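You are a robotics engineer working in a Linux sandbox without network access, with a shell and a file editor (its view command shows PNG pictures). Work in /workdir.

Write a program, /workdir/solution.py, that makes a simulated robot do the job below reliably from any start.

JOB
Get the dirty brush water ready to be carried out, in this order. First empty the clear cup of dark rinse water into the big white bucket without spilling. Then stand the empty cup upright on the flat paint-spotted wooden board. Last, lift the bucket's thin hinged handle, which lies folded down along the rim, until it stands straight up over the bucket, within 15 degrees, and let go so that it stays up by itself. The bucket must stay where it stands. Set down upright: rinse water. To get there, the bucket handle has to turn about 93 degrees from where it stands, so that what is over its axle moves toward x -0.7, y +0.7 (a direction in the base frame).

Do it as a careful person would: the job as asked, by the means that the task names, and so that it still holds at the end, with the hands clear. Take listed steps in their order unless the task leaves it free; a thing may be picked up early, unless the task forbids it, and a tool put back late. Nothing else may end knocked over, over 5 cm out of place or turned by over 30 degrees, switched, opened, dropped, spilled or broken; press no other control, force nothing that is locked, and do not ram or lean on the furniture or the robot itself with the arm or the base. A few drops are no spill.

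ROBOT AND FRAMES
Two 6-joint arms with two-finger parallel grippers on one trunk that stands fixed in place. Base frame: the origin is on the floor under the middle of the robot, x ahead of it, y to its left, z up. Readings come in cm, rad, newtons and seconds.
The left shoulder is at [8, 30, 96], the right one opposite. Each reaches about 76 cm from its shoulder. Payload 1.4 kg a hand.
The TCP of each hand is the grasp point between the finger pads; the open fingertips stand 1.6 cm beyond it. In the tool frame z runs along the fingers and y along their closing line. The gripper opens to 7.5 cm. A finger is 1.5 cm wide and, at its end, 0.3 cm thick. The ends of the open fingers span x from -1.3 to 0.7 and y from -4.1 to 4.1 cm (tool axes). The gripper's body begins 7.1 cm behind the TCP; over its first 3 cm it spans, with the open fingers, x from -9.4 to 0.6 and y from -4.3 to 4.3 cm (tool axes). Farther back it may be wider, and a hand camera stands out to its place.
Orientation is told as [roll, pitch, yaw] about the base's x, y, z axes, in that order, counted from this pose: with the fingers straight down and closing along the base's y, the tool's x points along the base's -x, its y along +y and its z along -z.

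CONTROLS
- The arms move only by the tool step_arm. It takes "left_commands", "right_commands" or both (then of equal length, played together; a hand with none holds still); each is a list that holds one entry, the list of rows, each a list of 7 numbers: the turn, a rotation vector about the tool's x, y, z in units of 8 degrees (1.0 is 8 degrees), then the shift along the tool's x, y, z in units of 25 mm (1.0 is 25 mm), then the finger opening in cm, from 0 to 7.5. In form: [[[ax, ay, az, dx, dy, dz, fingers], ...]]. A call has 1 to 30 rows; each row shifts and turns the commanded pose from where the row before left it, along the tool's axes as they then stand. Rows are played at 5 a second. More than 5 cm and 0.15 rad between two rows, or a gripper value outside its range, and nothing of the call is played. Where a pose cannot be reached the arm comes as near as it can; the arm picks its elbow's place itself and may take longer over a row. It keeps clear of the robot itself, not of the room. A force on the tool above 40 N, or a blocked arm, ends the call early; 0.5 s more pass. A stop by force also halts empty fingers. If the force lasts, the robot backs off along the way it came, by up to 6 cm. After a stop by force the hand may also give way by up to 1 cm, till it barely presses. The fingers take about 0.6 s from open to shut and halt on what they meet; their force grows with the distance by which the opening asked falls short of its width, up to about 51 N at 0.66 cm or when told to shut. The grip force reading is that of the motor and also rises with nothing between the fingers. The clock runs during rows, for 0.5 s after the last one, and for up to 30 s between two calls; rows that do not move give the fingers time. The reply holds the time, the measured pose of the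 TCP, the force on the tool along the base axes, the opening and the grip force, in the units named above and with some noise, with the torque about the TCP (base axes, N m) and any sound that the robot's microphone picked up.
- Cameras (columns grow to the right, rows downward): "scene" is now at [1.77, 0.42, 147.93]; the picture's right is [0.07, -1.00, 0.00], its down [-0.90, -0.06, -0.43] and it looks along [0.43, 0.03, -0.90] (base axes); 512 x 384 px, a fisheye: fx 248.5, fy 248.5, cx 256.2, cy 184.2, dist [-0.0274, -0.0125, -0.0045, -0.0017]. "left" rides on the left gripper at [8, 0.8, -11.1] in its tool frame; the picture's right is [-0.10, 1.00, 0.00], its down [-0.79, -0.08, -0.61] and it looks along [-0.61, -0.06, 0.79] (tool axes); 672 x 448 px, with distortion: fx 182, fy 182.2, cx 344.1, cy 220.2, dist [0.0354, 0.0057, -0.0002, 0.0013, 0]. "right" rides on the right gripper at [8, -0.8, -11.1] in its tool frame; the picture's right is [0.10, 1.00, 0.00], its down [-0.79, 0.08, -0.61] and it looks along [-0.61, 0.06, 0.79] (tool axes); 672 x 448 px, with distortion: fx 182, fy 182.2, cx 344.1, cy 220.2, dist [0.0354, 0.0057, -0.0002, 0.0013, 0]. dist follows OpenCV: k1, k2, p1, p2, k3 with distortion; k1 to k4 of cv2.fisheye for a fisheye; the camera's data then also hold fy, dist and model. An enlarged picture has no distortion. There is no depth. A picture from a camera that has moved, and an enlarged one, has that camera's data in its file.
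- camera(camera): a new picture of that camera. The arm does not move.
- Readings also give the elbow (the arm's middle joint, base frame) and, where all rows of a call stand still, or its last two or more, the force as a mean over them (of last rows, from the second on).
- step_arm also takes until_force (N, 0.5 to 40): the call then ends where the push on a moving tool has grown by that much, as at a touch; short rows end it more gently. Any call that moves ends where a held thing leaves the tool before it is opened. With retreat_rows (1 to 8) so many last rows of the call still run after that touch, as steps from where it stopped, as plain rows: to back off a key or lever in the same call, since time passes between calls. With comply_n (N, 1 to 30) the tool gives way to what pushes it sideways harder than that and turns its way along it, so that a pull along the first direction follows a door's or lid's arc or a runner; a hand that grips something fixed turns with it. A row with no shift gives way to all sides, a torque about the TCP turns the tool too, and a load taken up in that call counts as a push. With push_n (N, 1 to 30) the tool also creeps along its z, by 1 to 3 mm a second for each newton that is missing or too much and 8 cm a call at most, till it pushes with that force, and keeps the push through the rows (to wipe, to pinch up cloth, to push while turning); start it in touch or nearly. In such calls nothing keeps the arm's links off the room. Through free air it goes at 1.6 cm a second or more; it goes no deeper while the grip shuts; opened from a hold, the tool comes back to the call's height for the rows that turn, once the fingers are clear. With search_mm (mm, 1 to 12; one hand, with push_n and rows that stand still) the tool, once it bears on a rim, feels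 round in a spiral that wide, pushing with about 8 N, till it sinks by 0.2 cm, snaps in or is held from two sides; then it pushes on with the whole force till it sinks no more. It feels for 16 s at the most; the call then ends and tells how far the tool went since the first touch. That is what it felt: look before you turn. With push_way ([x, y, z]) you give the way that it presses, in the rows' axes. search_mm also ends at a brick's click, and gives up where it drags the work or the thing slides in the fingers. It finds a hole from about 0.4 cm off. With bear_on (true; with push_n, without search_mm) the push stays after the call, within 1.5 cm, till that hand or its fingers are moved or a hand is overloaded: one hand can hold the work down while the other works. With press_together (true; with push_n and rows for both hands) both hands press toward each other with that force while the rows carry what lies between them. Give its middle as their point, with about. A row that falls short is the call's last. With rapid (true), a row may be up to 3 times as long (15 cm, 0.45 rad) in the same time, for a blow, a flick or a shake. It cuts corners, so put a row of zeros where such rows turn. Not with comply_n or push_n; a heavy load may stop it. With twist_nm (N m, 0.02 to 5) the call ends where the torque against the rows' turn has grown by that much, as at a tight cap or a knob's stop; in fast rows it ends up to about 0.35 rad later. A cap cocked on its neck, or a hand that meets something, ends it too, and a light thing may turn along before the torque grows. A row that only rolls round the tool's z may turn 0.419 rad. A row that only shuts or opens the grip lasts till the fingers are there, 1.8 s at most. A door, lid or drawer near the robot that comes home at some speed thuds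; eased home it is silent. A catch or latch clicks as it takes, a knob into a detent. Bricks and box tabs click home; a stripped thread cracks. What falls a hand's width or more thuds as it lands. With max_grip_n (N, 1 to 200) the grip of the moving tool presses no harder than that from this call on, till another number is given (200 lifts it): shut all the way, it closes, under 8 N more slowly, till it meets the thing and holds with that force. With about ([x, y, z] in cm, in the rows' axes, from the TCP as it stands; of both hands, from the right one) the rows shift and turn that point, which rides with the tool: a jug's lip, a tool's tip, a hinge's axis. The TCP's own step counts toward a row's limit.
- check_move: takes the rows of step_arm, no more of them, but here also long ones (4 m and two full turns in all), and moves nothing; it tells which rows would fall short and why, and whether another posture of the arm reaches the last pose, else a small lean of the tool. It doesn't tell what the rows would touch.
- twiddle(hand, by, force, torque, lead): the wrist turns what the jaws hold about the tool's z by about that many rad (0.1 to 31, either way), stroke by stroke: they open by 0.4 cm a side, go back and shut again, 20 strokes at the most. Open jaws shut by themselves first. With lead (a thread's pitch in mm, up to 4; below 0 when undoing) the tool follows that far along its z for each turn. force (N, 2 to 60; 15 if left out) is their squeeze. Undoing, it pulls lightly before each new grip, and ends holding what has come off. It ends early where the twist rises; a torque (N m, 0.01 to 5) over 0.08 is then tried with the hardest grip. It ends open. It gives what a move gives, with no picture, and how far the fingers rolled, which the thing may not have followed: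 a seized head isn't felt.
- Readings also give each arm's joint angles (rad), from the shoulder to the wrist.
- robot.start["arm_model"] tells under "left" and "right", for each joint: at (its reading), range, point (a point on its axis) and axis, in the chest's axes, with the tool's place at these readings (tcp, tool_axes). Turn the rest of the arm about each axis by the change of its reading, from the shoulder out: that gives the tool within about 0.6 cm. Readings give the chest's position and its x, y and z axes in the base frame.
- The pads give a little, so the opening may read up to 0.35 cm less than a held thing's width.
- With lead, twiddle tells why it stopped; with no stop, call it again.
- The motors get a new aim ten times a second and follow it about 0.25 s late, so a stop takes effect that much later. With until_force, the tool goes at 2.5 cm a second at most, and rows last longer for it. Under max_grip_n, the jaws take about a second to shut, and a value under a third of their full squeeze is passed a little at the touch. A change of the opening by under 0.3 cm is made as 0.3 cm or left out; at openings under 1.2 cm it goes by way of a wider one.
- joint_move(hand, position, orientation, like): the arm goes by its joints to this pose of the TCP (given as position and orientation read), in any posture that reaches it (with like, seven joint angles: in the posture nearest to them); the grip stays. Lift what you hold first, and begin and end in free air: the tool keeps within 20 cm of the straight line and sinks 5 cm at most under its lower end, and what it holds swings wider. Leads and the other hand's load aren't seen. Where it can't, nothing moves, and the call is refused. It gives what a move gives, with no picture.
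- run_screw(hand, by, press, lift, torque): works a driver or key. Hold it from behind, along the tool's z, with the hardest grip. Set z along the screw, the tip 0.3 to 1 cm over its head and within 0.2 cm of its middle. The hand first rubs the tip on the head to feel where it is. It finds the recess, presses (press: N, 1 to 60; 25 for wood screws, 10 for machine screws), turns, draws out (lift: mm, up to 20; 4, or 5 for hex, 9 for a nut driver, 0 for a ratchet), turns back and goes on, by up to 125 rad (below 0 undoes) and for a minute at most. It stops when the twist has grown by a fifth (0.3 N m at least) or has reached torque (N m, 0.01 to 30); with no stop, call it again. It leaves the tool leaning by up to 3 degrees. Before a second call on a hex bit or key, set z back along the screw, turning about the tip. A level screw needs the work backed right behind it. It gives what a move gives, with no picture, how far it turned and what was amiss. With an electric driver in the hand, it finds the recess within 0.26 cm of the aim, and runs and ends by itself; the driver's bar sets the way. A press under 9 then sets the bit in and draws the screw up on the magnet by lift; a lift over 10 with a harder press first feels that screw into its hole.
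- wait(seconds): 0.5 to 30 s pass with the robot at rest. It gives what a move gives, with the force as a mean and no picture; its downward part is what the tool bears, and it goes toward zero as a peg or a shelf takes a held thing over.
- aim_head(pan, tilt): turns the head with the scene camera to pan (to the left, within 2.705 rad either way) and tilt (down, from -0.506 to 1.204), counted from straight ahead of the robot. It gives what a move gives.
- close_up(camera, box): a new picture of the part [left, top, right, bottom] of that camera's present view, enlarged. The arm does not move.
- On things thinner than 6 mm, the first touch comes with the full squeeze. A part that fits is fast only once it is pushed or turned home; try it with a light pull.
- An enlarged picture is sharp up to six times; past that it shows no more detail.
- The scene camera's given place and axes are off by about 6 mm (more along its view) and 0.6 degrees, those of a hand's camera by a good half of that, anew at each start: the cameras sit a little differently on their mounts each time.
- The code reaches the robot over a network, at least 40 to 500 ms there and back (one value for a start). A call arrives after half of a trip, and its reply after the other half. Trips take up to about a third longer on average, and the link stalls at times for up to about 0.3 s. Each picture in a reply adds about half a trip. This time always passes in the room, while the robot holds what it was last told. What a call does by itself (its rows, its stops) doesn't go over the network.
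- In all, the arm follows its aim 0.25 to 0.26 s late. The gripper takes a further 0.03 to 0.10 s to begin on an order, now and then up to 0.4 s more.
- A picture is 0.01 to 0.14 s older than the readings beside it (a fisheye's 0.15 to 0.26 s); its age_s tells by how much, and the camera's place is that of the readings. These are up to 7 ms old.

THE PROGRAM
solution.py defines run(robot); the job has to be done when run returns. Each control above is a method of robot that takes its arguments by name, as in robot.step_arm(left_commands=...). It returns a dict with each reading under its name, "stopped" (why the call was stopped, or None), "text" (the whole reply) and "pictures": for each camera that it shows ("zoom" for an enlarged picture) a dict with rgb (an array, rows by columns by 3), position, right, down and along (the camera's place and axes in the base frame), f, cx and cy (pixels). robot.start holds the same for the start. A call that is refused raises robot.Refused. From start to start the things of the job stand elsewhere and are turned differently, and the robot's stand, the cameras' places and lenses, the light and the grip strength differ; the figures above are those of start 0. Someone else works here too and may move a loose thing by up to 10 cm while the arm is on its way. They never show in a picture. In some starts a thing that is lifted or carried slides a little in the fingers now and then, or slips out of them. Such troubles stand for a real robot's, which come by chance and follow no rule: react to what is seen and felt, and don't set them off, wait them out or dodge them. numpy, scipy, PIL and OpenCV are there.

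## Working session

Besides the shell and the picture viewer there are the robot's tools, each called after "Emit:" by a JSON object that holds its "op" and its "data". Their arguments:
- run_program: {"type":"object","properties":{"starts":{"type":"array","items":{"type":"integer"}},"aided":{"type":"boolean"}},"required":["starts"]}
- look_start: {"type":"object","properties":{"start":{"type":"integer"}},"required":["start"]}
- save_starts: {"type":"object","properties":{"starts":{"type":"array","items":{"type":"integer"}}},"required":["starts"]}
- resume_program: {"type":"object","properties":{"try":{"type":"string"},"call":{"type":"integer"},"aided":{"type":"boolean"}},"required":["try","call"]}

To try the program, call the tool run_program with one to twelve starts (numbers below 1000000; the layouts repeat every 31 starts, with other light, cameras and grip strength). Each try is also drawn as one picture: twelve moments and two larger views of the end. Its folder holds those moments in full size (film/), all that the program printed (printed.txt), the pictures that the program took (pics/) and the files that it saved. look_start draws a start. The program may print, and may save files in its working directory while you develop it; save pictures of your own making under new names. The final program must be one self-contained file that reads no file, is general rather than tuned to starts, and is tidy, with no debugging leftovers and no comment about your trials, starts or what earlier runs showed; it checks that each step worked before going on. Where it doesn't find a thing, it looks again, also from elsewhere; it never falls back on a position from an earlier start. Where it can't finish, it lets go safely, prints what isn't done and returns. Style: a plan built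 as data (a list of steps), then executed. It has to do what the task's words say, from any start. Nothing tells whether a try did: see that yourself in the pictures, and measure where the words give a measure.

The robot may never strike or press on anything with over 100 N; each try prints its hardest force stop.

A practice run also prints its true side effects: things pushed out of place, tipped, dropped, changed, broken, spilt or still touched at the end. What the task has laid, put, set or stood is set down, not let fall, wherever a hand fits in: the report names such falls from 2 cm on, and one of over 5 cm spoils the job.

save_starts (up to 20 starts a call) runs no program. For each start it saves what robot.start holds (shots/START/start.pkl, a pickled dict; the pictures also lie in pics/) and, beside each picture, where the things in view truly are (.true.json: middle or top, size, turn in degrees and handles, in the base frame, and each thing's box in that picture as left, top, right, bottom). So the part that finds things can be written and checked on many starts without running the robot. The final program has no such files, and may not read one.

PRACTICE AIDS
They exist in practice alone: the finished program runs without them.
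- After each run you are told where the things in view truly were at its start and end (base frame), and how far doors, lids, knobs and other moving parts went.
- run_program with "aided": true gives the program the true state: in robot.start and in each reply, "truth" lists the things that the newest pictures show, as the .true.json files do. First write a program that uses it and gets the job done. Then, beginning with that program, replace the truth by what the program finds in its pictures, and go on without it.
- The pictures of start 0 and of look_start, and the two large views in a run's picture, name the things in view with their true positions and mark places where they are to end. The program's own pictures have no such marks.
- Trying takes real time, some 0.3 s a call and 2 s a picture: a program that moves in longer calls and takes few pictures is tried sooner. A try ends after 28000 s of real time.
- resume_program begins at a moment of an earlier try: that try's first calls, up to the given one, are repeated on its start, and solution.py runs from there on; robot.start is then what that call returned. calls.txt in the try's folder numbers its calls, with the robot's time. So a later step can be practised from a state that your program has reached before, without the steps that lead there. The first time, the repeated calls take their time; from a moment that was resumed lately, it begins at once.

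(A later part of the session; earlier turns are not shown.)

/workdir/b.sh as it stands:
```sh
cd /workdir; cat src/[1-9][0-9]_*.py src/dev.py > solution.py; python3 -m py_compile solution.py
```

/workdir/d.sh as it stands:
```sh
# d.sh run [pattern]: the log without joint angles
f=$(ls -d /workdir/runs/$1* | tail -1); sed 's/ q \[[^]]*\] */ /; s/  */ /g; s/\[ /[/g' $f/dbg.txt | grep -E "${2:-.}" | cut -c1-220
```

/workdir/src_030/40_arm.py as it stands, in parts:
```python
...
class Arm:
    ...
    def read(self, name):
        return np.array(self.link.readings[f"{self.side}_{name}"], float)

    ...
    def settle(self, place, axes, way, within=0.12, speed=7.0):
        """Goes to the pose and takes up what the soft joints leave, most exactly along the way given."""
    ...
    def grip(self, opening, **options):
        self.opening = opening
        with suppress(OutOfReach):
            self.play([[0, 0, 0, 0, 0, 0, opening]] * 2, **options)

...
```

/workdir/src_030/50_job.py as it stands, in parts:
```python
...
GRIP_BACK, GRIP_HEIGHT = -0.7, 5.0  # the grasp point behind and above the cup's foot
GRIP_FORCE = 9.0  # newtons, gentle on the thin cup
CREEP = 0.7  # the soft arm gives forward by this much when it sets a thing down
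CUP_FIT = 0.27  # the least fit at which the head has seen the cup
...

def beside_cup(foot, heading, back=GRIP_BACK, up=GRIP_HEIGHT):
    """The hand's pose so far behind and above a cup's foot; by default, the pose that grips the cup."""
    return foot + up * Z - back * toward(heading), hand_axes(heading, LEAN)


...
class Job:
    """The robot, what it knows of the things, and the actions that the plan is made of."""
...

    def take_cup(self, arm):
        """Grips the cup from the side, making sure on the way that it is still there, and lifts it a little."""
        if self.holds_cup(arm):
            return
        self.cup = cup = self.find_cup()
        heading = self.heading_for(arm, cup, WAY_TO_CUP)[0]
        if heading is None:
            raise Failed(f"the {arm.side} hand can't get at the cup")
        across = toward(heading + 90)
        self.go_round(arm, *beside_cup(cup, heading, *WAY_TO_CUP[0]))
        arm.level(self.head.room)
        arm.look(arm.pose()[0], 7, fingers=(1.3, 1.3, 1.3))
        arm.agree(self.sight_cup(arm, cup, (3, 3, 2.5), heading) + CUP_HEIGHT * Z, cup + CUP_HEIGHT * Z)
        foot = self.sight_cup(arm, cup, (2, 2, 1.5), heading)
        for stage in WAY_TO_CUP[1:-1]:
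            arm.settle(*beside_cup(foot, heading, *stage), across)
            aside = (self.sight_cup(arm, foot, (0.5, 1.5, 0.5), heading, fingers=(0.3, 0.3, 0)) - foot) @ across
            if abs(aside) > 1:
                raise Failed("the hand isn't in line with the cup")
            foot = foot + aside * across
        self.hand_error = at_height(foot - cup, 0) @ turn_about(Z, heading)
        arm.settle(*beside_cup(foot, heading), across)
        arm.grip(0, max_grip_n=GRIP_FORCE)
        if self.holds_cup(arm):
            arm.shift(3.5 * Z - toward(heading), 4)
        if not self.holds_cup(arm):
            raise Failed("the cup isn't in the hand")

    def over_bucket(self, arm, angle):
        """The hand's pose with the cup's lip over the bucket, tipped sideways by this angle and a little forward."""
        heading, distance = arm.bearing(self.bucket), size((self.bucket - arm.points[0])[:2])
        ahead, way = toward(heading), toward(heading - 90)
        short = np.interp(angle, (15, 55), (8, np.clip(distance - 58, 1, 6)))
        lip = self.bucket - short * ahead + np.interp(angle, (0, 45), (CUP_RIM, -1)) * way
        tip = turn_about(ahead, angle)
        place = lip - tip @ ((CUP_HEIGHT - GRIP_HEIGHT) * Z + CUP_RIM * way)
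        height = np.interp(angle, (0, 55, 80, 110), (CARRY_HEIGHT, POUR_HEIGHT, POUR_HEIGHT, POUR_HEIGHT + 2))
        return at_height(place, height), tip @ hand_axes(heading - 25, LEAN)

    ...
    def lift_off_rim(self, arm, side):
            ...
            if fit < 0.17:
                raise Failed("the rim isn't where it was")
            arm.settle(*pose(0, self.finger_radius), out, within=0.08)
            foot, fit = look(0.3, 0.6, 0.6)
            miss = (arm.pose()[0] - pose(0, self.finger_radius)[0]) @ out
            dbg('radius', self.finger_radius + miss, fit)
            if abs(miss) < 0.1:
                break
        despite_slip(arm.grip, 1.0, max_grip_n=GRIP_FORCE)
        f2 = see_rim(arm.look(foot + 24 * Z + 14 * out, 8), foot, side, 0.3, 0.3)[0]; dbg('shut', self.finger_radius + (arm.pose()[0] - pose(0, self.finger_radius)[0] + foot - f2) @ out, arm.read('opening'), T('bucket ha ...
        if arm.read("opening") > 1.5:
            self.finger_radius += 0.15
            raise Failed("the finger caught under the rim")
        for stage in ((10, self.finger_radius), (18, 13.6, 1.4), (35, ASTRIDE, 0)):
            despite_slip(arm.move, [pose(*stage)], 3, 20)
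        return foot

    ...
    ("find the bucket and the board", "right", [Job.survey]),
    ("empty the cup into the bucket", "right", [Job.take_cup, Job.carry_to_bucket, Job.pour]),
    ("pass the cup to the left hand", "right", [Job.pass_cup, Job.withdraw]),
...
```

```bash
cd /workdir && python3 - <<'E'
p='src/50_job.py'; s=open(p).read()
s=s.replace("GRIP_FORCE = 9.0  # newtons, gentle on the thin cup\n","POURING_DEPTH = 0.5  # the hand reaches this much farther round a cup that it is going to tip\nCUP_SQUEEZE, WIRE_SQUEEZE = 13.0, 9.0  # newtons, gentle on the thin cup and the bucket's rim\n")
s=s.replace("arm.grip(0, max_grip_n=GRIP_FORCE)","arm.grip(0, max_grip_n=CUP_SQUEEZE)")
s=s.replace("1.0, max_grip_n=GRIP_FORCE)","1.0, max_grip_n=WIRE_SQUEEZE)")
s=s.replace("def take_cup(self, arm):","def take_cup(self, arm, back=GRIP_BACK):")
s=s.replace("        arm.settle(*beside_cup(foot, heading), across)\n","        arm.settle(*beside_cup(foot, heading, back), across)\n")
s=s.replace("    def over_bucket(self, arm, angle):","    def take_full_cup(self, arm):\n        self.take_cup(arm, GRIP_BACK - POURING_DEPTH)\n\n    def over_bucket(self, arm, angle):")
s=s.replace('"right", [Job.take_cup, Job.carry_to_bucket','"right", [Job.take_full_cup, Job.carry_to_bucket')
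s=s.replace('''def beside_cup(foot, heading, back=GRIP_BACK, up=GRIP_HEIGHT):
    """The hand's pose so far behind and above a cup's foot; by default, the pose that grips the cup."""''','''def beside_cup(foot, heading, back, up=GRIP_HEIGHT):
    """The hand's pose so far behind and above a cup's foot."""''')
open(p,'w').write(s)
E
diff src_030/50_job.py src/50_job.py; grep -n "beside_cup(" src/*.py; sh b.sh
```

```text
4c4,5
< GRIP_FORCE = 9.0  # newtons, gentle on the thin cup
---
> POURING_DEPTH = 0.5  # the hand reaches this much farther round a cup that it is going to tip
> CUP_SQUEEZE, WIRE_SQUEEZE = 13.0, 9.0  # newtons, gentle on the thin cup and the bucket's rim
16,17c17,18
< def beside_cup(foot, heading, back=GRIP_BACK, up=GRIP_HEIGHT):
<     """The hand's pose so far behind and above a cup's foot; by default, the pose that grips the cup."""
---
> def beside_cup(foot, heading, back, up=GRIP_HEIGHT):
>     """The hand's pose so far behind and above a cup's foot."""
189c190
<     def take_cup(self, arm):
---
>     def take_cup(self, arm, back=GRIP_BACK):
210,211c211,212
<         arm.settle(*beside_cup(foot, heading), across)
<         arm.grip(0, max_grip_n=GRIP_FORCE)
---
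>         arm.settle(*beside_cup(foot, heading, back), across)
>         arm.grip(0, max_grip_n=CUP_SQUEEZE)
216a218,220
>     def take_full_cup(self, arm):
>         self.take_cup(arm, GRIP_BACK - POURING_DEPTH)
> 
326c330
<         despite_slip(arm.grip, 1.0, max_grip_n=GRIP_FORCE)
---
>         despite_slip(arm.grip, 1.0, max_grip_n=WIRE_SQUEEZE)
370c374
<     ("empty the cup into the bucket", "right", [Job.take_cup, Job.carry_to_bucket, Job.pour]),
---
>     ("empty the cup into the bucket", "right", [Job.take_full_cup, Job.carry_to_bucket, Job.pour]),
src/50_job.py:17:def beside_cup(foot, heading, back, up=GRIP_HEIGHT):
src/50_job.py:116:            poses = [beside_cup(foot, heading, *stage) for stage in way]
src/50_job.py:199:        self.go_round(arm, *beside_cup(cup, heading, *WAY_TO_CUP[0]))
src/50_job.py:205:            arm.settle(*beside_cup(foot, heading, *stage), across)
src/50_job.py:211:        arm.settle(*beside_cup(foot, heading, back), across)
src/50_job.py:259:            self.go_round(arm, *beside_cup(foot, heading, *WAY_WITH_CUP[0]))
src/50_job.py:260:        arm.settle(*beside_cup(foot, heading, *WAY_WITH_CUP[1]), Z, 0.4, 10)
```

Emit:
{"op": "run_program", "data": {"starts": [130,21,132,9,1,28], "aided": true}}

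```text
start 130: the program ran to its end; ended at 199 s after 140 calls; force stops 0; side effects: none; picture: runs/036_start130/film.png
truly, at the start (base frame, cm): rinse water cup middle [46.1, -34.3, 81.0], turned 63.0 degrees; bucket middle [60.0, -3.0, 89.2], turned 45.0 degrees; drying board middle [56.0, 23.0, 76.3], turned 0.0 degrees; bucket handle middle [69.4, -12.4, 99.8], turned to 93.0 degrees (shut 93.0, open -93.0); palette lid middle [62.9, -40.3, 76.9], turned -90.0 degrees; overhead camera middle [64.6, -39.0, 102.7], turned to -35.0 degrees (shut -35.0, open 35.0); used paper towel middle [52.5, -56.0, 76.4], its own corners [[61.8, -52.1, 76.9], [45.2, -49.5, 76.0], [43.3, -60.1, 76.4], [59.8, -62.6, 76.3]], 100% lying open; single doorway tile middle [73.0, 32.5, 78.9], turned -90.0 degrees; grey floor tile middle [73.0, 24.0, 76.4], turned -85.0 degrees; fine paint brush middle [68.8, -56.0, 76.3], turned 86.0 degrees; primed floor tile middle [81.5, 32.0, 76.4], turned -89.0 degrees; bare floor tile middle [81.5, 24.0, 76.3], turned -93.0 degrees
truly, at the end (base frame, cm): rinse water cup middle [56.8, 22.5, 81.6], turned 80.0 degrees; bucket middle [60.0, -3.0, 89.2], turned 45.0 degrees; drying board middle [56.0, 23.0, 76.3], turned 0.0 degrees; bucket handle middle [59.9, -2.9, 113.8], turned to -0.5 degrees (shut 93.0, open -93.0); used paper towel middle [52.5, -56.0, 76.4], its own corners [[61.8, -52.1, 76.9], [45.2, -49.5, 76.0], [43.3, -60.1, 76.4], [59.8, -62.6, 76.3]], 100% lying open; overhead camera middle [64.6, -39.0, 102.7], turned to -35.0 degrees (shut -35.0, open 35.0); palette lid middle [62.9, -40.3, 76.9], turned -90.0 degrees
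truly, parts that move: bucket handle turns from 93 (shut) to -93 (open) degrees: 93 at the start, -0.5 to 93 on the way, -0.5 at the end; overhead camera turns from -35 (shut) to 35 (open) degrees: -35 at the start, -35 to -35 on the way, -35 at the end; overhead camera record key slides from 0 (shut) to 2 (open) mm: -0 at the start, -0 to -0 on the way, -0 at the end

start 21: the program ran to its end; ended at 196 s after 149 calls; force stops 0; side effects: none; picture: runs/036_start21/film.png
truly, at the start (base frame, cm): rinse water cup middle [48.1, -27.6, 81.0], turned -3.0 degrees; bucket middle [55.0, 2.0, 89.2], turned 45.0 degrees; drying board middle [51.0, 28.0, 76.3], turned 0.0 degrees; bucket handle middle [64.4, -7.4, 99.8], turned to 93.0 degrees (shut 93.0, open -93.0); palette lid middle [57.9, -35.3, 76.9], turned -90.0 degrees; overhead camera middle [59.6, -34.0, 102.7], turned to -35.0 degrees (shut -35.0, open 35.0); used paper towel middle [47.5, -51.0, 76.4], its own corners [[56.8, -47.1, 76.9], [40.2, -44.5, 76.0], [38.3, -55.1, 76.4], [54.8, -57.6, 76.3]], 100% lying open; corner doorway tile middle [66.5, -39.2, 78.9], turned 160.0 degrees; grey floor tile middle [68.0, 29.0, 76.4], turned -85.0 degrees; single doorway tile middle [68.0, 37.5, 78.9], turned -90.0 degrees; fine paint brush middle [63.8, -51.0, 76.3], turned 86.0 degrees; bare floor tile middle [76.5, 29.0, 76.3], turned -93.0 degrees; primed floor tile middle [76.5, 37.0, 76.4], turned -89.0 degrees; castle grey paint bottle cap middle [69.5, -59.5, 87.5], turned -150.0 degrees; castle grey paint bottle middle [69.5, -59.5, 81.2], turned -150.0 degrees
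truly, at the end (base frame, cm): rinse water cup middle [51.1, 27.5, 81.6], turned -17.0 degrees; bucket middle [55.0, 1.9, 89.2], turned 45.0 degrees; drying board middle [51.0, 28.0, 76.3], turned 0.0 degrees; bucket handle middle [55.1, 1.9, 113.8], turned to 0.4 degrees (shut 93.0, open -93.0); used paper towel middle [47.5, -51.0, 76.4], its own corners [[56.8, -47.1, 76.9], [40.2, -44.5, 76.0], [38.3, -55.1, 76.4], [54.8, -57.6, 76.3]], 100% lying open; overhead camera middle [59.6, -34.0, 102.7], turned to -35.0 degrees (shut -35.0, open 35.0); palette lid middle [57.9, -35.3, 76.9], turned -90.0 degrees; coiled steel cable middle [45.3, -82.0, 105.7]; fine paint brush middle [63.8, -51.0, 76.3], turned 86.0 degrees
truly, parts that move: bucket handle turns from 93 (shut) to -93 (open) degrees: 93 at the start, 0.4 to 93 on the way, 0.4 at the end; overhead camera turns from -35 (shut) to 35 (open) degrees: -35 at the start, -35 to -35 on the way, -35 at the end; overhead camera record key slides from 0 (shut) to 2 (open) mm: -0 at the start, -0 to -0 on the way, -0 at the end

start 132: the program ran to its end; ended at 147 s after 144 calls; force stops 0; side effects: none; picture: runs/036_start132/film.png
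truly, at the start (base frame, cm): rinse water cup middle [55.0, -24.7, 81.0], turned -93.0 degrees; bucket middle [50.0, 2.0, 89.2], turned 45.0 degrees; drying board middle [46.0, 28.0, 76.3], turned 0.0 degrees; bucket handle middle [59.4, -7.4, 99.8], turned to 93.0 degrees (shut 93.0, open -93.0); palette lid middle [52.9, -35.3, 76.9], turned -90.0 degrees; grey floor tile middle [63.0, 29.0, 76.4], turned -85.0 degrees; used paper towel middle [42.5, -51.0, 76.4], its own corners [[51.8, -47.1, 76.9], [35.2, -44.5, 76.0], [33.3, -55.1, 76.4], [49.8, -57.6, 76.3]], 100% lying open; single doorway tile middle [63.0, 37.5, 78.9], turned -90.0 degrees; overhead camera middle [54.6, -34.0, 102.7], turned to -35.0 degrees (shut -35.0, open 35.0); bare floor tile middle [71.5, 29.0, 76.3], turned -93.0 degrees; corner doorway tile middle [61.5, -39.2, 78.9], turned 160.0 degrees; primed floor tile middle [71.5, 37.0, 76.4], turned -89.0 degrees; fine paint brush middle [58.8, -51.0, 76.3], turned 86.0 degrees; black ink pot lid middle [81.5, 30.0, 79.9], turned -90.0 degrees; black ink pot middle [81.5, 30.0, 78.0], turned -90.0 degrees; brown paint pot lid middle [81.5, 38.8, 79.9], turned -90.0 degrees
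truly, at the end (base frame, cm): rinse water cup middle [47.2, 26.9, 81.6], turned -94.0 degrees; bucket middle [50.0, 2.0, 89.2], turned 45.0 degrees; drying board middle [46.0, 28.0, 76.3], turned 0.0 degrees; bucket handle middle [49.9, 2.1, 113.8], turned to -0.6 degrees (shut 93.0, open -93.0); overhead camera middle [54.6, -34.0, 102.7], turned to -35.0 degrees (shut -35.0, open 35.0); used paper towel middle [42.5, -51.0, 76.4], its own corners [[51.8, -47.1, 76.9], [35.2, -44.5, 76.0], [33.3, -55.1, 76.4], [49.8, -57.6, 76.3]], 100% lying open; palette lid middle [52.9, -35.3, 76.9], turned -90.0 degrees; coiled steel cable middle [40.3, -82.0, 105.7]; fine paint brush middle [58.8, -51.0, 76.3], turned 86.0 degrees; corner doorway tile middle [61.5, -39.2, 78.9], turned 160.0 degrees; castle grey paint bottle cap middle [64.5, -59.5, 87.5], turned -150.0 degrees; single doorway tile middle [63.0, 37.5, 78.9], turned -90.0 degrees; grey floor tile middle [63.0, 29.0, 76.4], turned -85.0 degrees; castle grey paint bottle middle [64.5, -59.5, 81.2], turned -150.0 degrees
truly, parts that move: bucket handle turns from 93 (shut) to -93 (open) degrees: 93 at the start, -0.6 to 93 on the way, -0.6 at the end; overhead camera turns from -35 (shut) to 35 (open) degrees: -35 at the start, -35 to -35 on the way, -35 at the end; overhead camera record key slides from 0 (shut) to 2 (open) mm: -0 at the start, -0 to -0 on the way, -0 at the end

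start 9: the program ran to its end; ended at 197 s after 149 calls; force stops 0; side effects: none; picture: runs/036_start9/film.png
truly, at the start (base frame, cm): rinse water cup middle [45.0, -38.0, 81.0], turned 58.0 degrees; bucket middle [55.0, -3.0, 89.2], turned 45.0 degrees; drying board middle [51.0, 23.0, 76.3], turned 0.0 degrees; used paper towel middle [47.5, -56.0, 76.4], its own corners [[56.8, -52.1, 76.9], [40.2, -49.5, 76.0], [38.3, -60.1, 76.4], [54.8, -62.6, 76.3]], 100% lying open; single doorway tile middle [68.0, 32.5, 78.9], turned -90.0 degrees; grey floor tile middle [68.0, 24.0, 76.4], turned -85.0 degrees; palette lid middle [57.9, -40.3, 76.9], turned -90.0 degrees; fine paint brush middle [63.8, -56.0, 76.3], turned 86.0 degrees; overhead camera middle [59.6, -39.0, 102.7], turned to -35.0 degrees (shut -35.0, open 35.0); coiled steel cable middle [45.3, -87.0, 105.7]; primed floor tile middle [76.5, 32.0, 76.4], turned -89.0 degrees; bare floor tile middle [76.5, 24.0, 76.3], turned -93.0 degrees; corner doorway tile middle [66.5, -44.2, 78.9], turned 160.0 degrees; castle grey paint bottle cap middle [69.5, -64.5, 87.5], turned -150.0 degrees; castle grey paint bottle middle [69.5, -64.5, 81.2], turned -150.0 degrees; red basecoat brush middle [76.5, 41.8, 76.4], turned 5.0 degrees
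truly, at the end (base frame, cm): rinse water cup middle [51.0, 22.7, 81.6], turned 80.0 degrees; bucket middle [55.0, -3.0, 89.2], turned 45.0 degrees; drying board middle [51.0, 23.0, 76.3], turned 0.0 degrees; bucket handle middle [55.1, -3.1, 113.8], turned to 0.4 degrees (shut 93.0, open -93.0); overhead camera middle [59.6, -39.0, 102.7], turned to -35.0 degrees (shut -35.0, open 35.0); used paper towel middle [47.5, -56.0, 76.4], its own corners [[56.8, -52.1, 76.9], [40.2, -49.5, 76.0], [38.3, -60.1, 76.4], [54.8, -62.6, 76.3]], 100% lying open; palette lid middle [57.9, -40.3, 76.9], turned -90.0 degrees; coiled steel cable middle [45.3, -87.0, 105.7]
truly, parts that move: overhead camera turns from -35 (shut) to 35 (open) degrees: -35 at the start, -35 to -35 on the way, -35 at the end; bucket handle turns from 93 (shut) to -93 (open) degrees: 93 at the start, 0.4 to 93 on the way, 0.4 at the end; overhead camera record key slides from 0 (shut) to 2 (open) mm: -0 at the start, -0 to -0 on the way, -0 at the end

start 1: the program ran to its end; ended at 170 s after 145 calls; force stops 0; side effects: none; picture: runs/036_start1/film.png
truly, at the start (base frame, cm): rinse water cup middle [45.1, -33.0, 81.0], turned 122.0 degrees; bucket middle [55.0, 2.0, 89.2], turned 45.0 degrees; drying board middle [51.0, 28.0, 76.3], turned 0.0 degrees; bucket handle middle [64.4, -7.4, 99.8], turned to 93.0 degrees (shut 93.0, open -93.0); palette lid middle [57.9, -35.3, 76.9], turned -90.0 degrees; overhead camera middle [59.6, -34.0, 102.7], turned to -35.0 degrees (shut -35.0, open 35.0); used paper towel middle [47.5, -51.0, 76.4], its own corners [[56.8, -47.1, 76.9], [40.2, -44.5, 76.0], [38.3, -55.1, 76.4], [54.8, -57.6, 76.3]], 100% lying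 open; corner doorway tile middle [66.5, -39.2, 78.9], turned 160.0 degrees; grey floor tile middle [68.0, 29.0, 76.4], turned -85.0 degrees; single doorway tile middle [68.0, 37.5, 78.9], turned -90.0 degrees; fine paint brush middle [63.8, -51.0, 76.3], turned 86.0 degrees; bare floor tile middle [76.5, 29.0, 76.3], turned -93.0 degrees; primed floor tile middle [76.5, 37.0, 76.4], turned -89.0 degrees; castle grey paint bottle cap middle [69.5, -59.5, 87.5], turned -150.0 degrees; castle grey paint bottle middle [69.5, -59.5, 81.2], turned -150.0 degrees
truly, at the end (base frame, cm): rinse water cup middle [51.2, 27.2, 81.6], turned 140.0 degrees; bucket middle [55.0, 2.0, 89.2], turned 45.0 degrees; drying board middle [51.0, 28.0, 76.3], turned 0.0 degrees; bucket handle middle [55.3, 1.7, 113.8], turned to 2.0 degrees (shut 93.0, open -93.0); used paper towel middle [47.5, -51.0, 76.4], its own corners [[56.8, -47.1, 76.9], [40.2, -44.5, 76.0], [38.3, -55.1, 76.4], [54.8, -57.6, 76.3]], 100% lying open; overhead camera middle [59.6, -34.0, 102.7], turned to -35.0 degrees (shut -35.0, open 35.0); coiled steel cable middle [45.3, -82.0, 105.7]; palette lid middle [57.9, -35.3, 76.9], turned -90.0 degrees; fine paint brush middle [63.8, -51.0, 76.3], turned 86.0 degrees
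truly, parts that move: bucket handle turns from 93 (shut) to -93 (open) degrees: 93 at the start, 2 to 93 on the way, 2 at the end; overhead camera turns from -35 (shut) to 35 (open) degrees: -35 at the start, -35 to -35 on the way, -35 at the end; overhead camera record key slides from 0 (shut) to 2 (open) mm: -0 at the start, -0 to -0 on the way, -0 at the end

start 28: the program ran to its end; ended at 177 s after 145 calls; force stops 0; side effects: none; picture: runs/036_start28/film.png
truly, at the start (base frame, cm): rinse water cup middle [41.5, -35.3, 81.0], turned -174.0 degrees; bucket middle [50.0, -3.0, 89.2], turned 45.0 degrees; drying board middle [46.0, 23.0, 76.3], turned 0.0 degrees; bucket handle middle [59.4, -12.4, 99.8], turned to 93.0 degrees (shut 93.0, open -93.0); palette lid middle [52.9, -40.3, 76.9], turned -90.0 degrees; single doorway tile middle [63.0, 32.5, 78.9], turned -90.0 degrees; grey floor tile middle [63.0, 24.0, 76.4], turned -85.0 degrees; used paper towel middle [42.5, -56.0, 76.4], its own corners [[51.8, -52.1, 76.9], [35.2, -49.5, 76.0], [33.3, -60.1, 76.4], [49.8, -62.6, 76.3]], 100% lying open; primed floor tile middle [71.5, 32.0, 76.4], turned -89.0 degrees; fine paint brush middle [58.8, -56.0, 76.3], turned 86.0 degrees; bare floor tile middle [71.5, 24.0, 76.3], turned -93.0 degrees; castle grey paint bottle cap middle [64.5, -64.5, 87.5], turned -150.0 degrees; brown paint pot lid middle [81.5, 33.8, 79.9], turned -90.0 degrees; black ink pot lid middle [81.5, 25.0, 79.9], turned -90.0 degrees; castle grey paint bottle middle [64.5, -64.5, 81.2], turned -150.0 degrees; black ink pot middle [81.5, 25.0, 78.0], turned -90.0 degrees
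truly, at the end (base frame, cm): rinse water cup middle [46.9, 22.5, 81.6], turned -118.0 degrees; bucket middle [50.0, -3.0, 89.2], turned 45.0 degrees; drying board middle [46.0, 23.0, 76.3], turned 0.0 degrees; bucket handle middle [50.0, -3.0, 113.8], turned to -0.0 degrees (shut 93.0, open -93.0); overhead camera middle [54.6, -39.0, 102.7], turned to -35.0 degrees (shut -35.0, open 35.0); used paper towel middle [42.5, -56.0, 76.4], its own corners [[51.8, -52.1, 76.9], [35.2, -49.5, 76.0], [33.3, -60.1, 76.4], [49.8, -62.6, 76.3]], 100% lying open; palette lid middle [52.9, -40.3, 76.9], turned -90.0 degrees; corner doorway tile middle [61.5, -44.2, 78.9], turned 160.0 degrees; fine paint brush middle [58.8, -56.0, 76.3], turned 86.0 degrees; castle grey paint bottle cap middle [64.5, -64.5, 87.5], turned -150.0 degrees; coiled steel cable middle [40.3, -87.0, 105.7]; single doorway tile middle [63.0, 32.5, 78.9], turned -90.0 degrees
truly, parts that move: bucket handle turns from 93 (shut) to -93 (open) degrees: 93 at the start, -0 to 93 on the way, -0 at the end; overhead camera turns from -35 (shut) to 35 (open) degrees: -35 at the start, -35 to -35 on the way, -35 at the end; overhead camera record key slides from 0 (shut) to 2 (open) mm: -0 at the start, -0 to -0 on the way, -0 at the end
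```

```bash
cd /workdir; for s in 130 21 132 9 1 28; do echo "## $s"; sh d.sh 036_start$s | awk '/== take_full_cup/{f=1} /== check_cup/{f=0} f' | grep -E "==|FAILED| g [56]\.|held" | sed -E 's/ p \[[^]]*\] F \[[^]]*\]//; s/^\[[0-9]+ [0-9]+s\] //; s/ \[[-0-9. ]*\]$//' | awk '/^[rl] /{printf "%s/%s ",$4,$5; next} {printf "| %s ",$0} END{print ""}'; done
```

```text
## 130
| == take_full_cup right 6.65/10.5 6.65/10.5 | == carry_to_bucket right 6.65/9.7 | held [0.75 0.26 0.45] 6.65 | == pour right 6.53/11.5 6.53/11.3 6.5/10.3 | held [0.93 0.03 0.42] 6.5 | == pass_cup right 6.5/10.3 6.5/10.5 6.5/10.3 | held [0.83 -0.21 0.48] 6.5 6.5/10.5 6.5/10.3 6.5/10.7 6.5/10.5 6.5/10.5 6.5/10.5 6.5/10.7 6.5/10.4 6.5/9.7 | held [0.7 -0.24 0.53] 6.5 | == withdraw right | == take_cup left 6.7/8.9 6.7/8.8 | == carry_to_board left 6.7/9.4 6.7/8.8 | held [0.4 -0.13 -0.27] 6.7 | == lower_cup left 6.7/10.1 6.7/8.6 6.7/8.9 6.7/9.3 6.7/9.1 6.7/8.6 6.7/9.6 6.7/8.8 6.7/8.6 6.7/9.2 | held [-0.25 0.06 -0.22] 6.7 | == withdraw left 
## 21
| == take_full_cup right 6.61/10.9 6.61/10.7 | == carry_to_bucket right 6.61/11.0 | held [0.53 0.31 -0.33] 6.61 | == pour right 6.58/10.3 6.58/10.0 6.58/10.5 | held [1.03 0.04 0.3 ] 6.58 | == pass_cup right 6.58/10.6 6.58/9.4 6.58/10.1 | held [0.72 -0.04 -0.28] 6.58 6.58/10.0 6.58/9.6 6.58/9.9 6.58/9.5 6.58/10.1 6.58/10.0 6.58/10.2 6.58/10.4 6.58/9.6 | held [0.92 -0.19 -0.33] 6.58 | == withdraw right | == take_cup left 6.68/10.1 6.68/9.9 | == carry_to_board left 6.68/10.1 6.68/9.9 | held [0.38 -0.02 -0.33] 6.68 | == lower_cup left 6.68/10.0 6.68/9.5 6.68/9.3 6.68/9.7 6.68/10.1 6.68/9.5 6.68/10.2 6.68/9.4 6.68/8.9 | held [0.5 -0.17 0.56] 6.68 | == withdraw left 
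## 132
| == take_full_cup right 6.69/9.2 6.75/11.5 | == carry_to_bucket right 6.73/10.6 | held [1.11 0.3 -0.23] 6.73 | == pour right 6.71/9.4 6.71/10.2 6.67/7.8 | held [1.08 -0.1 0.47] 6.67 | == pass_cup right 6.54/8.3 6.54/9.0 | held [1.06 0.25 0.35] 6.54 6.54/8.7 6.54/9.3 6.54/9.1 6.54/9.2 6.54/8.3 6.54/8.7 6.54/8.8 6.54/8.0 6.54/9.0 6.54/8.8 | held [0.77 0.11 0.32] 6.54 | == withdraw right | == take_cup left 6.69/9.0 6.69/8.5 | == carry_to_board left 6.69/9.3 6.69/9.2 | held [-0.07 0.01 -0.59] 6.69 | == lower_cup left 6.69/8.9 6.69/9.5 6.69/9.2 6.69/8.9 6.69/8.9 6.69/9.7 6.69/8.6 6.69/9.0 6.69/9.2 | held [0.44 -0.27 -0.06] 6.69 | == withdraw left 
## 9
| == take_full_cup right 6.66/10.1 6.66/9.9 | == carry_to_bucket right 6.54/10.5 | held [0.93 0.32 0.25] 6.54 | == pour right 6.54/9.3 6.54/10.2 6.54/10.1 | held [0.89 0.11 0.14] 6.54 | == pass_cup right 6.54/10.5 6.54/9.9 6.54/10.4 | held [0.65 0.01 0.27] 6.54 6.54/9.6 6.54/10.4 6.54/10.0 6.54/10.2 6.54/9.7 6.54/10.5 6.54/9.8 6.54/10.4 6.54/10.2 6.54/10.3 | held [0.64 -0.14 0.22] 6.54 | == withdraw right | == take_cup left 6.72/10.1 6.72/10.9 | == carry_to_board left 6.72/10.4 6.72/11.0 | held [1.12 -0.31 -0.07] 6.72 | == lower_cup left 6.72/10.5 6.72/10.0 6.72/10.1 6.72/10.1 6.72/10.9 6.72/10.2 6.72/10.1 6.72/10.4 6.72/10.4 6.72/10.3 | held [0.32 -0.18 -0.06] 6.72 | == withdraw left 
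## 1
| == take_full_cup right 6.69/9.2 6.75/11.5 | == carry_to_bucket right 6.73/10.6 | held [1.11 0.3 -0.23] 6.73 | == pour right 6.71/9.4 6.71/10.2 6.67/7.8 | held [1.08 -0.1 0.47] 6.67 | == pass_cup right 6.54/8.3 6.54/9.0 | held [1.06 0.25 0.35] 6.54 6.54/8.7 6.54/9.3 6.54/9.1 6.54/9.2 6.54/8.3 6.54/8.7 6.54/8.8 6.54/8.0 6.54/9.0 6.54/8.8 | held [0.77 0.11 0.32] 6.54 | == withdraw right | == take_cup left 6.69/9.0 6.69/8.5 | == carry_to_board left 6.69/9.3 6.69/9.2 | held [-0.07 0.01 -0.59] 6.69 | == lower_cup left 6.69/8.9 6.69/9.5 6.69/9.2 6.69/8.9 6.69/8.9 6.69/9.7 6.69/8.6 6.69/9.0 6.69/9.2 | held [0.44 -0.27 -0.06] 6.69 | == withdraw left 
## 28
| == take_full_cup right 6.71/9.4 6.71/9.4 | == carry_to_bucket right 6.71/9.3 | held [0.78 0.21 0.4 ] 6.71 | == pour right 6.68/8.6 6.68/8.6 6.68/9.1 | held [0.98 -0.08 0.45] 6.68 | == pass_cup right 6.68/8.5 6.68/8.6 6.68/8.3 | held [1. -0.01 0.65] 6.68 6.68/8.9 6.68/8.9 6.68/8.2 6.68/8.5 6.68/8.7 6.68/8.2 6.68/8.8 6.68/8.8 6.68/8.9 | held [0.6 -0.17 0.38] 6.68 | == withdraw right | == take_cup left 6.63/9.0 6.63/8.9 | == carry_to_board left 6.63/8.8 6.63/8.6 | held [0.45 -0.03 0.12] 6.63 | == lower_cup left 6.63/8.6 6.63/8.4 6.63/9.1 6.63/9.1 6.63/8.7 6.63/9.1 6.63/8.8 6.63/8.8 6.63/8.8 6.63/8.5 | held [0.07 0.04 0.08] 6.63 | == withdraw left 
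```

```bash
cd /workdir && for s in 130 21 132 9 1 28; do echo "## $s"; sed 's/ q \[[^]]*\] */ /; s/  */ /g; s/\[ /[/g' runs/036_start$s/dbg.txt | awk '/== take_full_cup/{f=1} /== check_cup/{f=0} f' | grep -E "FAILED|see_cup|held|==" | grep -B1 -E "held|FAILED" | grep -v "^--" | sed -E 's/see_cup .* T:cup//' | paste - - | cut -c1-170; done; sed 's/ q \[[^]]*\] */ /; s/  */ /g; s/\[ /[/g' runs/036_start1/dbg.txt | grep -oE " g 6\.[0-9]+ [0-9.]+" | tr -d '\n'
```

```text
## 130
[39 48s]  c=[50.4, -5.7, 114.4] t=2 y=72.0	[39 48s] held [0.75 0.26 0.45] 6.65 [51.47 -6.7 114.59]
[46 66s]  c=[51.7, -5.7, 114.0] t=1 y=75.0	[46 66s] held [0.93 0.03 0.42] 6.5 [52.55 -6.71 114.3 ]
[51 75s]  c=[47.8, 12.0, 84.2] t=2 y=63.0	[51 75s] held [0.83 -0.21 0.48] 6.5 [49.35 11.53 85. ]
[61 86s]  c=[48.1, 12.4, 81.0] t=1 y=62.0	[61 86s] held [0.7 -0.24 0.53] 6.5 [49.86 12.01 81.83]
[92 128s]  c=[55.3, 22.7, 85.5] t=1 y=80.0	[92 128s] held [0.4 -0.13 -0.27] 6.7 [55.26 22.39 85.5 ]
[104 140s]  c=[56.6, 22.6, 81.7] t=2 y=80.0	[104 140s] held [-0.25 0.06 -0.22] 6.7 [56.53 22.23 81.76]
## 21
[39 45s]  c=[47.2, -3.3, 114.3] t=2 y=-16.0	[39 45s] held [0.53 0.31 -0.33] 6.61 [46.82 -2.35 114.68]
[46 61s]  c=[48.0, -3.3, 113.7] t=1 y=-17.0	[46 61s] held [1.03 0.04 0.3 ] 6.58 [47.65 -2.38 114.11]
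[51 70s]  c=[44.1, 16.7, 84.6] t=3 y=-29.0	[51 70s] held [0.72 -0.04 -0.28] 6.58 [42.81 17.73 85.21]
[61 80s]  c=[44.4, 17.1, 81.1] t=1 y=-30.0	[61 80s] held [0.92 -0.19 -0.33] 6.58 [43.14 18.12 81.61]
[93 120s]  c=[50.0, 27.4, 85.3] t=1 y=-17.0	[93 120s] held [0.38 -0.02 -0.33] 6.68 [49.83 28.18 85.42]
[104 130s]  c=[51.1, 27.5, 81.6] t=1 y=-17.0	[104 130s] held [0.5 -0.17 0.56] 6.68 [50.84 28.33 81.74]
## 132
[39 33s]  c=[43.2, -3.2, 113.0] t=8 y=-93.0	[39 33s] held [1.11 0.3 -0.23] 6.73 [43.03 -2.89 114.33]
[46 48s]  c=[44.2, -3.1, 113.4] t=11 y=-94.0	[46 48s] held [1.08 -0.1 0.47] 6.67 [43.9 -2.58 114.08]
[50 54s]  c=[39.4, 17.8, 85.3] t=16 y=-105.0	[50 54s] held [1.06 0.25 0.35] 6.54 [38.7 18.13 85.24]
[61 63s]  c=[39.8, 18.0, 81.5] t=16 y=-106.0	[61 63s] held [0.77 0.11 0.32] 6.54 [39.16 18.45 81.39]
[93 92s]  c=[45.6, 26.9, 85.3] t=1 y=-94.0	[93 92s] held [-0.07 0.01 -0.59] 6.69 [44.57 27.71 85.6 ]
[104 100s]  c=[47.1, 26.9, 81.7] t=2 y=-94.0	[104 100s] held [0.44 -0.27 -0.06] 6.69 [45.65 27.68 82.06]
## 9
[43 49s]  c=[46.3, -6.4, 114.2] t=2 y=80.0	[43 49s] held [0.93 0.32 0.25] 6.54 [46.16 -6.61 114.22]
[50 66s]  c=[47.4, -6.4, 114.0] t=0 y=79.0	[50 66s] held [0.89 0.11 0.14] 6.54 [47.23 -6.59 114.07]
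[55 74s]  c=[43.5, 12.0, 84.7] t=3 y=67.0	[55 74s] held [0.65 0.01 0.27] 6.54 [43.3 11.97 85.11]
[66 85s]  c=[43.8, 12.4, 81.0] t=1 y=67.0	[66 85s] held [0.64 -0.14 0.22] 6.54 [43.79 12.44 81.36]
[97 125s]  c=[50.1, 22.8, 85.5] t=1 y=81.0	[97 125s] held [1.12 -0.31 -0.07] 6.72 [50.46 22.8 85.59]
[109 136s]  c=[51.0, 22.7, 81.7] t=2 y=81.0	[109 136s] held [0.32 -0.18 -0.06] 6.72 [51.87 22.63 81.83]
## 1
[41 40s]  c=[47.1, -2.9, 114.4] t=2 y=134.0	[41 40s] held [0.47 0.22 -0.06] 6.65 [47.41 -2.64 114.51]
[48 56s]  c=[47.9, -3.1, 114.2] t=0 y=134.0	[48 56s] held [0.71 0.19 -0.11] 6.62 [48.13 -2.82 114.51]
[53 64s]  c=[43.6, 16.4, 84.5] t=2 y=121.0	[53 64s] held [0.65 0.13 0. ] 6.62 [43.62 16.81 85.07]
[63 73s]  c=[43.9, 16.9, 81.0] t=0 y=121.0	[63 73s] held [0.52 0. 0.02] 6.62 [44.07 17.34 81.58]
[96 109s]  c=[50.1, 27.2, 85.4] t=1 y=140.0	[96 109s] held [0.71 -0.29 0.05] 6.72 [50.49 27.57 85.58]
[107 118s]  c=[51.2, 27.3, 81.6] t=1 y=140.0	[107 118s] held [0.05 -0.05 -0.1 ] 6.72 [51.54 27.63 81.94]
## 28
[40 42s]  c=[41.5, -7.0, 114.4] t=2 y=-139.0	[40 42s] held [0.78 0.21 0.4 ] 6.71 [42.25 -7.48 114.24]
[47 58s]  c=[42.8, -6.9, 114.2] t=3 y=-139.0	[47 58s] held [0.98 -0.08 0.45] 6.68 [43.15 -7.41 114.01]
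[52 66s]  c=[38.4, 12.8, 84.8] t=6 y=-149.0	[52 66s] held [1. -0.01 0.65] 6.68 [38.71 12.66 84.98]
[62 75s]  c=[38.8, 13.1, 81.2] t=4 y=-149.0	[62 75s] held [0.6 -0.17 0.38] 6.68 [39.28 12.94 81.33]
[94 112s]  c=[45.7, 22.7, 86.0] t=0 y=-118.0	[94 112s] held [0.45 -0.03 0.12] 6.63 [45.9 22.43 85.78]
[106 122s]  c=[46.8, 22.6, 81.7] t=2 y=-118.0	[106 122s] held [0.07 0.04 0.08] 6.63 [46.99 22.28 81.5 ]
 g 6.65 9.5 g 6.65 9.7 g 6.65 8.7 g 6.62 8.4 g 6.62 8.5 g 6.62 8.1 g 6.62 8.0 g 6.62 7.8 g 6.62 8.3 g 6.62 8.4 g 6.62 8.2 g 6.62 8.3 g 6.62 8.5 g 6.62 7.6 g 6.62 7.8 g 6.62 8.5 g 6.62 8.2 g 6.62 8.1 g 6.72 8.9 g 6.72 9.6 g 6.72 8.8 g 6.72 9.4 g 6.72 8.8 g 6.72 9.3 g 6.72 9.4 g 6.72 8.9 g 6.72 9.3 g 6.72 9.4 g 6.72 9.2 g 6.72 9.1 g 6.72 8.9
```

```bash
cd /workdir && cat src_030/[1-9][0-9]_*.py src/dev.py > solution.py && echo 'PLAN = PLAN[:5]' >> solution.py && python3 -m py_compile solution.py; sed 's/ q \[[^]]*\] */ /; s/  */ /g; s/\[ /[/g' runs/036_start132/dbg.txt | awk '/== take_full_cup/{f=1} /== take_cup left/{f=0} f' | cut -c1-170 | tail -48
```

```text
[27 18s] see_cup [55.64 -24.49 76. ] 0.33 T:cup c=[55.0, -24.7, 81.0] t=0 y=-93.0
[27 18s] see_cup [55.27 -24.64 75.89] 0.4 T:cup c=[55.0, -24.7, 81.0] t=0 y=-93.0
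[28 20s] r 6 p [49.81, -25.43, 82.29] F [-2.8, 0.9, 2.2] g 7.5 0.1 
[29 20s] mount [-0.06 0.04 0.29] 
[30 20s] see_cup [55.6 -24.49 76. ] 0.32 T:cup c=[55.0, -24.7, 81.0] t=0 y=-93.0
[30 20s] see_cup [55.52 -24.57 75.6 ] 0.4 T:cup c=[55.0, -24.7, 81.0] t=0 y=-93.0
[31 22s] r 5 p [56.95, -24.7, 82.26] F [-4.6, 0.8, 3.3] g 7.5 0.1 
[32 23s] r 1 p [57.04, -24.46, 82.23] F [-2.5, -0.2, 5.4] g 7.5 0.0 
[33 24s] r 1 p [56.6, -24.61, 81.47] F [-2.9, -0.2, 3.2] g 7.5 0.0 
[34 25s] r 2 p [56.59, -24.64, 81.35] F [-0.8, 1.2, 3.0] g 6.69 9.2 
[35 26s] r 5 p [54.86, -24.79, 82.81] F [3.0, 0.7, -4.0] g 6.75 11.5 
[35 26s] == carry_to_bucket right
[36 26s] see_bucket [50.27 2.38 76. ] 0.63 T:bucket c=[50.0, 2.0, 89.2] t=0 y=45.0
[37 26s] see_bucket [50.23 2.29 76. ] 0.55 T:bucket c=[50.0, 2.0, 89.2] t=0 y=45.0
[38 33s] r 30 p [43.06, -3.08, 114.7] F [-3.5, -4.6, -6.7] g 6.73 10.6 
[39 33s] see_cup [43.5 -2.81 109.1 ] 0.19 T:cup c=[43.2, -3.2, 113.0] t=8 y=-93.0
[39 33s] held [1.11 0.3 -0.23] 6.73 [43.03 -2.89 114.33]
[39 33s] == pour right
[40 33s] see_bucket [50.33 2.58 76. ] 0.53 T:bucket c=[50.0, 2.0, 89.2] t=0 y=45.0
[41 33s] see_bucket [50.23 2.32 76. ] 0.46 T:bucket c=[50.0, 2.0, 89.2] t=0 y=45.0
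[42 40s] r 30 p [46.83, 6.32, 113.93] F [4.0, 2.6, 0.5] g 6.71 9.4 
[43 42s] r 4 p [47.23, 5.26, 115.49] F [2.6, 1.9, 0.4] g 6.71 10.2 
[45 48s] r 15 p [43.94, -2.78, 114.47] F [2.2, 0.3, 0.1] g 6.67 7.8 
[46 48s] see_cup [44.18 -2.81 109.57] 0.19 T:cup c=[44.2, -3.1, 113.4] t=11 y=-94.0
[46 48s] held [1.08 -0.1 0.47] 6.67 [43.9 -2.58 114.08]
[47 48s] see_water 0.01 T:bucket c=[50.0, 2.0, 89.2] t=0 y=45.0
[47 48s] == pass_cup right
[48 53s] r 21 p [32.41, 18.41, 91.97] F [-1.4, -9.6, -0.6] g 6.54 8.3 
[49 54s] r 5 p [39.09, 18.17, 85.75] F [-2.9, -1.3, 1.2] g 6.54 9.0 
[50 54s] see_cup [39.13 18.37 80.58] 0.17 T:cup c=[39.4, 17.8, 85.3] t=16 y=-105.0
[50 54s] held [1.06 0.25 0.35] 6.54 [38.7 18.13 85.24]
[51 56s] r 1 p [39.24, 18.53, 85.6] F [-0.3, 2.5, 1.2] g 6.54 8.7 
[52 56s] r 1 p [39.23, 18.42, 84.9] F [-0.8, -0.7, 1.3] g 6.54 9.3 
[53 57s] r 1 p [39.21, 18.38, 84.26] F [-2.9, -5.5, 1.8] g 6.54 9.1 
[54 58s] r 1 p [39.25, 18.39, 83.68] F [-0.8, 1.8, 1.0] g 6.54 9.2 
[55 59s] r 1 p [39.17, 18.4, 82.91] F [-1.9, -6.7, 1.7] g 6.54 8.3 
[56 60s] r 1 p [39.2, 18.39, 82.38] F [-2.4, -2.7, 2.7] g 6.54 8.7 
[57 60s] r 1 p [39.28, 18.43, 81.97] F [0.1, 3.5, 2.4] g 6.54 8.8 
[58 61s] r 1 p [39.35, 18.46, 81.9] F [-1.6, -1.1, 4.4] g 6.54 8.0 
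[59 62s] r 1 p [39.55, 18.49, 81.87] F [-1.3, -1.7, 4.8] g 6.54 9.0 
[60 63s] r 2 p [39.56, 18.51, 81.92] F [-1.0, -2.1, 3.2] g 6.54 8.8 
[61 63s] see_cup [39.44 18.65 76.69] 0.18 T:cup c=[39.8, 18.0, 81.5] t=16 y=-106.0
[61 63s] held [0.77 0.11 0.32] 6.54 [39.16 18.45 81.39]
[61 63s] == withdraw right
[62 64s] r 2 p [39.4, 18.58, 81.49] F [-1.8, -3.7, 2.3] g 7.5 0.0 
[63 66s] r 7 p [33.7, 18.27, 82.47] F [3.0, 6.5, -1.6] g 7.5 0.1 
[64 68s] r 7 p [33.47, 17.96, 93.14] F [1.2, 0.1, -2.2] g 7.5 0.2 
[65 74s] r 25 p [27.58, -45.36, 101.83] F [-0.3, 2.2, -1.2] g 7.5 0.1 
```

Emit:
{"op": "run_program", "data": {"starts": [132], "aided": true}}

```text
start 132: the program ran to its end; ended at 73 s after 64 calls; force stops 0; side effects: none; picture: runs/037_start132/film.png
truly, at the start (base frame, cm): rinse water cup middle [55.0, -24.7, 81.0], turned -93.0 degrees; bucket middle [50.0, 2.0, 89.2], turned 45.0 degrees; drying board middle [46.0, 28.0, 76.3], turned 0.0 degrees; bucket handle middle [59.4, -7.4, 99.8], turned to 93.0 degrees (shut 93.0, open -93.0); palette lid middle [52.9, -35.3, 76.9], turned -90.0 degrees; grey floor tile middle [63.0, 29.0, 76.4], turned -85.0 degrees; used paper towel middle [42.5, -51.0, 76.4], its own corners [[51.8, -47.1, 76.9], [35.2, -44.5, 76.0], [33.3, -55.1, 76.4], [49.8, -57.6, 76.3]], 100% lying open; single doorway tile middle [63.0, 37.5, 78.9], turned -90.0 degrees; overhead camera middle [54.6, -34.0, 102.7], turned to -35.0 degrees (shut -35.0, open 35.0); bare floor tile middle [71.5, 29.0, 76.3], turned -93.0 degrees; corner doorway tile middle [61.5, -39.2, 78.9], turned 160.0 degrees; primed floor tile middle [71.5, 37.0, 76.4], turned -89.0 degrees; fine paint brush middle [58.8, -51.0, 76.3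], turned 86.0 degrees; black ink pot lid middle [81.5, 30.0, 79.9], turned -90.0 degrees; black ink pot middle [81.5, 30.0, 78.0], turned -90.0 degrees; brown paint pot lid middle [81.5, 38.8, 79.9], turned -90.0 degrees
truly, at the end (base frame, cm): rinse water cup middle [40.0, 17.8, 81.0], turned -106.0 degrees; bucket middle [50.0, 2.0, 89.2], turned 45.0 degrees; drying board middle [46.0, 28.0, 76.3], turned 0.0 degrees; bucket handle middle [59.4, -7.4, 99.8], turned to 93.0 degrees (shut 93.0, open -93.0); overhead camera middle [54.6, -34.0, 102.7], turned to -35.0 degrees (shut -35.0, open 35.0); used paper towel middle [42.5, -51.0, 76.4], its own corners [[51.8, -47.1, 76.9], [35.2, -44.5, 76.0], [33.3, -55.1, 76.4], [49.8, -57.6, 76.3]], 100% lying open; palette lid middle [52.9, -35.3, 76.9], turned -90.0 degrees; coiled steel cable middle [40.3, -82.0, 105.7]; fine paint brush middle [58.8, -51.0, 76.3], turned 86.0 degrees; single doorway tile middle [63.0, 37.5, 78.9], turned -90.0 degrees; corner doorway tile middle [61.5, -39.2, 78.9], turned 160.0 degrees; castle grey paint bottle cap middle [64.5, -59.5, 87.5], turned -150.0 degrees; grey floor tile middle [63.0, 29.0, 76.4], turned -85.0 degrees
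truly, parts that move: bucket handle turns from 93 (shut) to -93 (open) degrees: 93 at the start, 93 to 93 on the way, 93 at the end; overhead camera turns from -35 (shut) to 35 (open) degrees: -35 at the start, -35 to -35 on the way, -35 at the end; overhead camera record key slides from 0 (shut) to 2 (open) mm: -0 at the start, -0 to -0 on the way, -0 at the end
```

```bash
cd /workdir && cp final_030.py solution.py; sed 's/ q \[[^]]*\] */ /; s/  */ /g; s/\[ /[/g' runs/037_start132/dbg.txt | awk '/== take_cup right/{f=1} f' | cut -c1-170 | tail -42 | grep -E "see_cup|held|g 6|g 7" | head -40
```

```text
[32 21s] see_cup [55.5 -24.42 76. ] 0.31 T:cup c=[55.0, -24.7, 81.0] t=0 y=-93.0
[32 21s] see_cup [55.41 -24.56 75.56] 0.43 T:cup c=[55.0, -24.7, 81.0] t=0 y=-93.0
[33 23s] r 5 p [55.85, -24.52, 81.73] F [-4.4, -0.5, 1.3] g 7.5 0.2 
[34 25s] r 2 p [55.8, -24.54, 81.59] F [-1.3, -0.6, 0.9] g 6.8 5.7 
[35 26s] r 5 p [54.4, -24.72, 83.38] F [4.0, 0.3, -4.7] g 6.8 5.4 
[38 33s] r 29 p [42.87, -2.88, 114.96] F [-2.9, -5.4, -7.4] g 6.67 9.8 
[39 33s] see_cup [42.02 -2.71 108.93] 0.24 T:cup c=[42.2, -3.2, 113.9] t=4 y=-89.0
[39 33s] held [-0.23 0.26 -0.57] 6.67 [42.88 -2.75 114.51]
[42 40s] r 30 p [46.78, 6.44, 113.98] F [4.5, 3.1, 1.8] g 6.61 8.0 
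[43 42s] r 4 p [47.27, 5.55, 115.29] F [2.4, 2.1, 0.4] g 6.63 7.7 
[45 48s] r 17 p [43.74, -2.76, 114.81] F [3.2, 3.0, 4.3] g 6.63 8.3 
[46 48s] see_cup [44.16 -2.87 109.68] 0.24 T:cup c=[43.2, -3.3, 113.7] t=10 y=-89.0
[46 48s] held [1.18 -0.12 0.32] 6.63 [43.75 -2.63 114.34]
[48 53s] r 21 p [32.25, 18.44, 92.1] F [-1.4, -10.6, -2.0] g 6.61 7.6 
[49 55s] r 5 p [38.99, 18.32, 85.71] F [-2.4, -5.5, 1.9] g 6.61 7.5 
[50 55s] see_cup [38.92 17.89 80.59] 0.25 T:cup c=[38.6, 17.6, 84.4] t=14 y=-101.0
[50 55s] held [0.85 -0.27 0.52] 6.61 [38.71 18.19 85.09]
[51 56s] r 1 p [39.11, 18.59, 85.63] F [-0.4, 3.4, 1.9] g 6.61 7.6 
[52 56s] r 1 p [39.08, 18.51, 84.81] F [-1.5, -3.8, 2.0] g 6.61 7.9 
[53 57s] r 1 p [39.1, 18.57, 84.4] F [-0.7, -0.4, 1.3] g 6.61 7.1 
[54 58s] r 1 p [39.1, 18.55, 83.69] F [-0.6, 0.3, 2.1] g 6.61 7.0 
[55 59s] r 1 p [39.06, 18.49, 83.12] F [0.3, 0.5, 1.0] g 6.61 7.6 
[56 60s] r 1 p [39.09, 18.54, 82.79] F [0.5, 2.0, 3.1] g 6.61 8.0 
[57 60s] r 1 p [39.1, 18.58, 82.74] F [-1.9, -2.4, 4.8] g 6.61 7.7 
[58 61s] r 1 p [39.15, 18.64, 82.71] F [-2.6, -4.5, 6.3] g 6.61 7.8 
[59 62s] r 2 p [39.15, 18.66, 82.76] F [-2.6, -5.4, 4.8] g 6.61 8.0 
[60 62s] see_cup [38.77 18.17 77.43] 0.23 T:cup c=[38.8, 17.8, 81.5] t=15 y=-100.0
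[60 62s] held [0.48 -0.38 0.32] 6.61 [38.86 18.51 82.13]
[61 63s] r 2 p [39.15, 18.71, 82.66] F [-1.1, -2.2, 3.6] g 7.5 0.0 
[62 65s] r 7 p [33.87, 18.39, 83.31] F [2.6, 6.6, -1.4] g 7.5 0.0 
[63 67s] r 6 p [33.73, 18.0, 92.96] F [2.1, -2.6, -2.8] g 7.5 0.1 
[64 73s] r 25 p [27.42, -45.36, 102.25] F [1.7, 1.0, -0.6] g 7.5 0.0 
```

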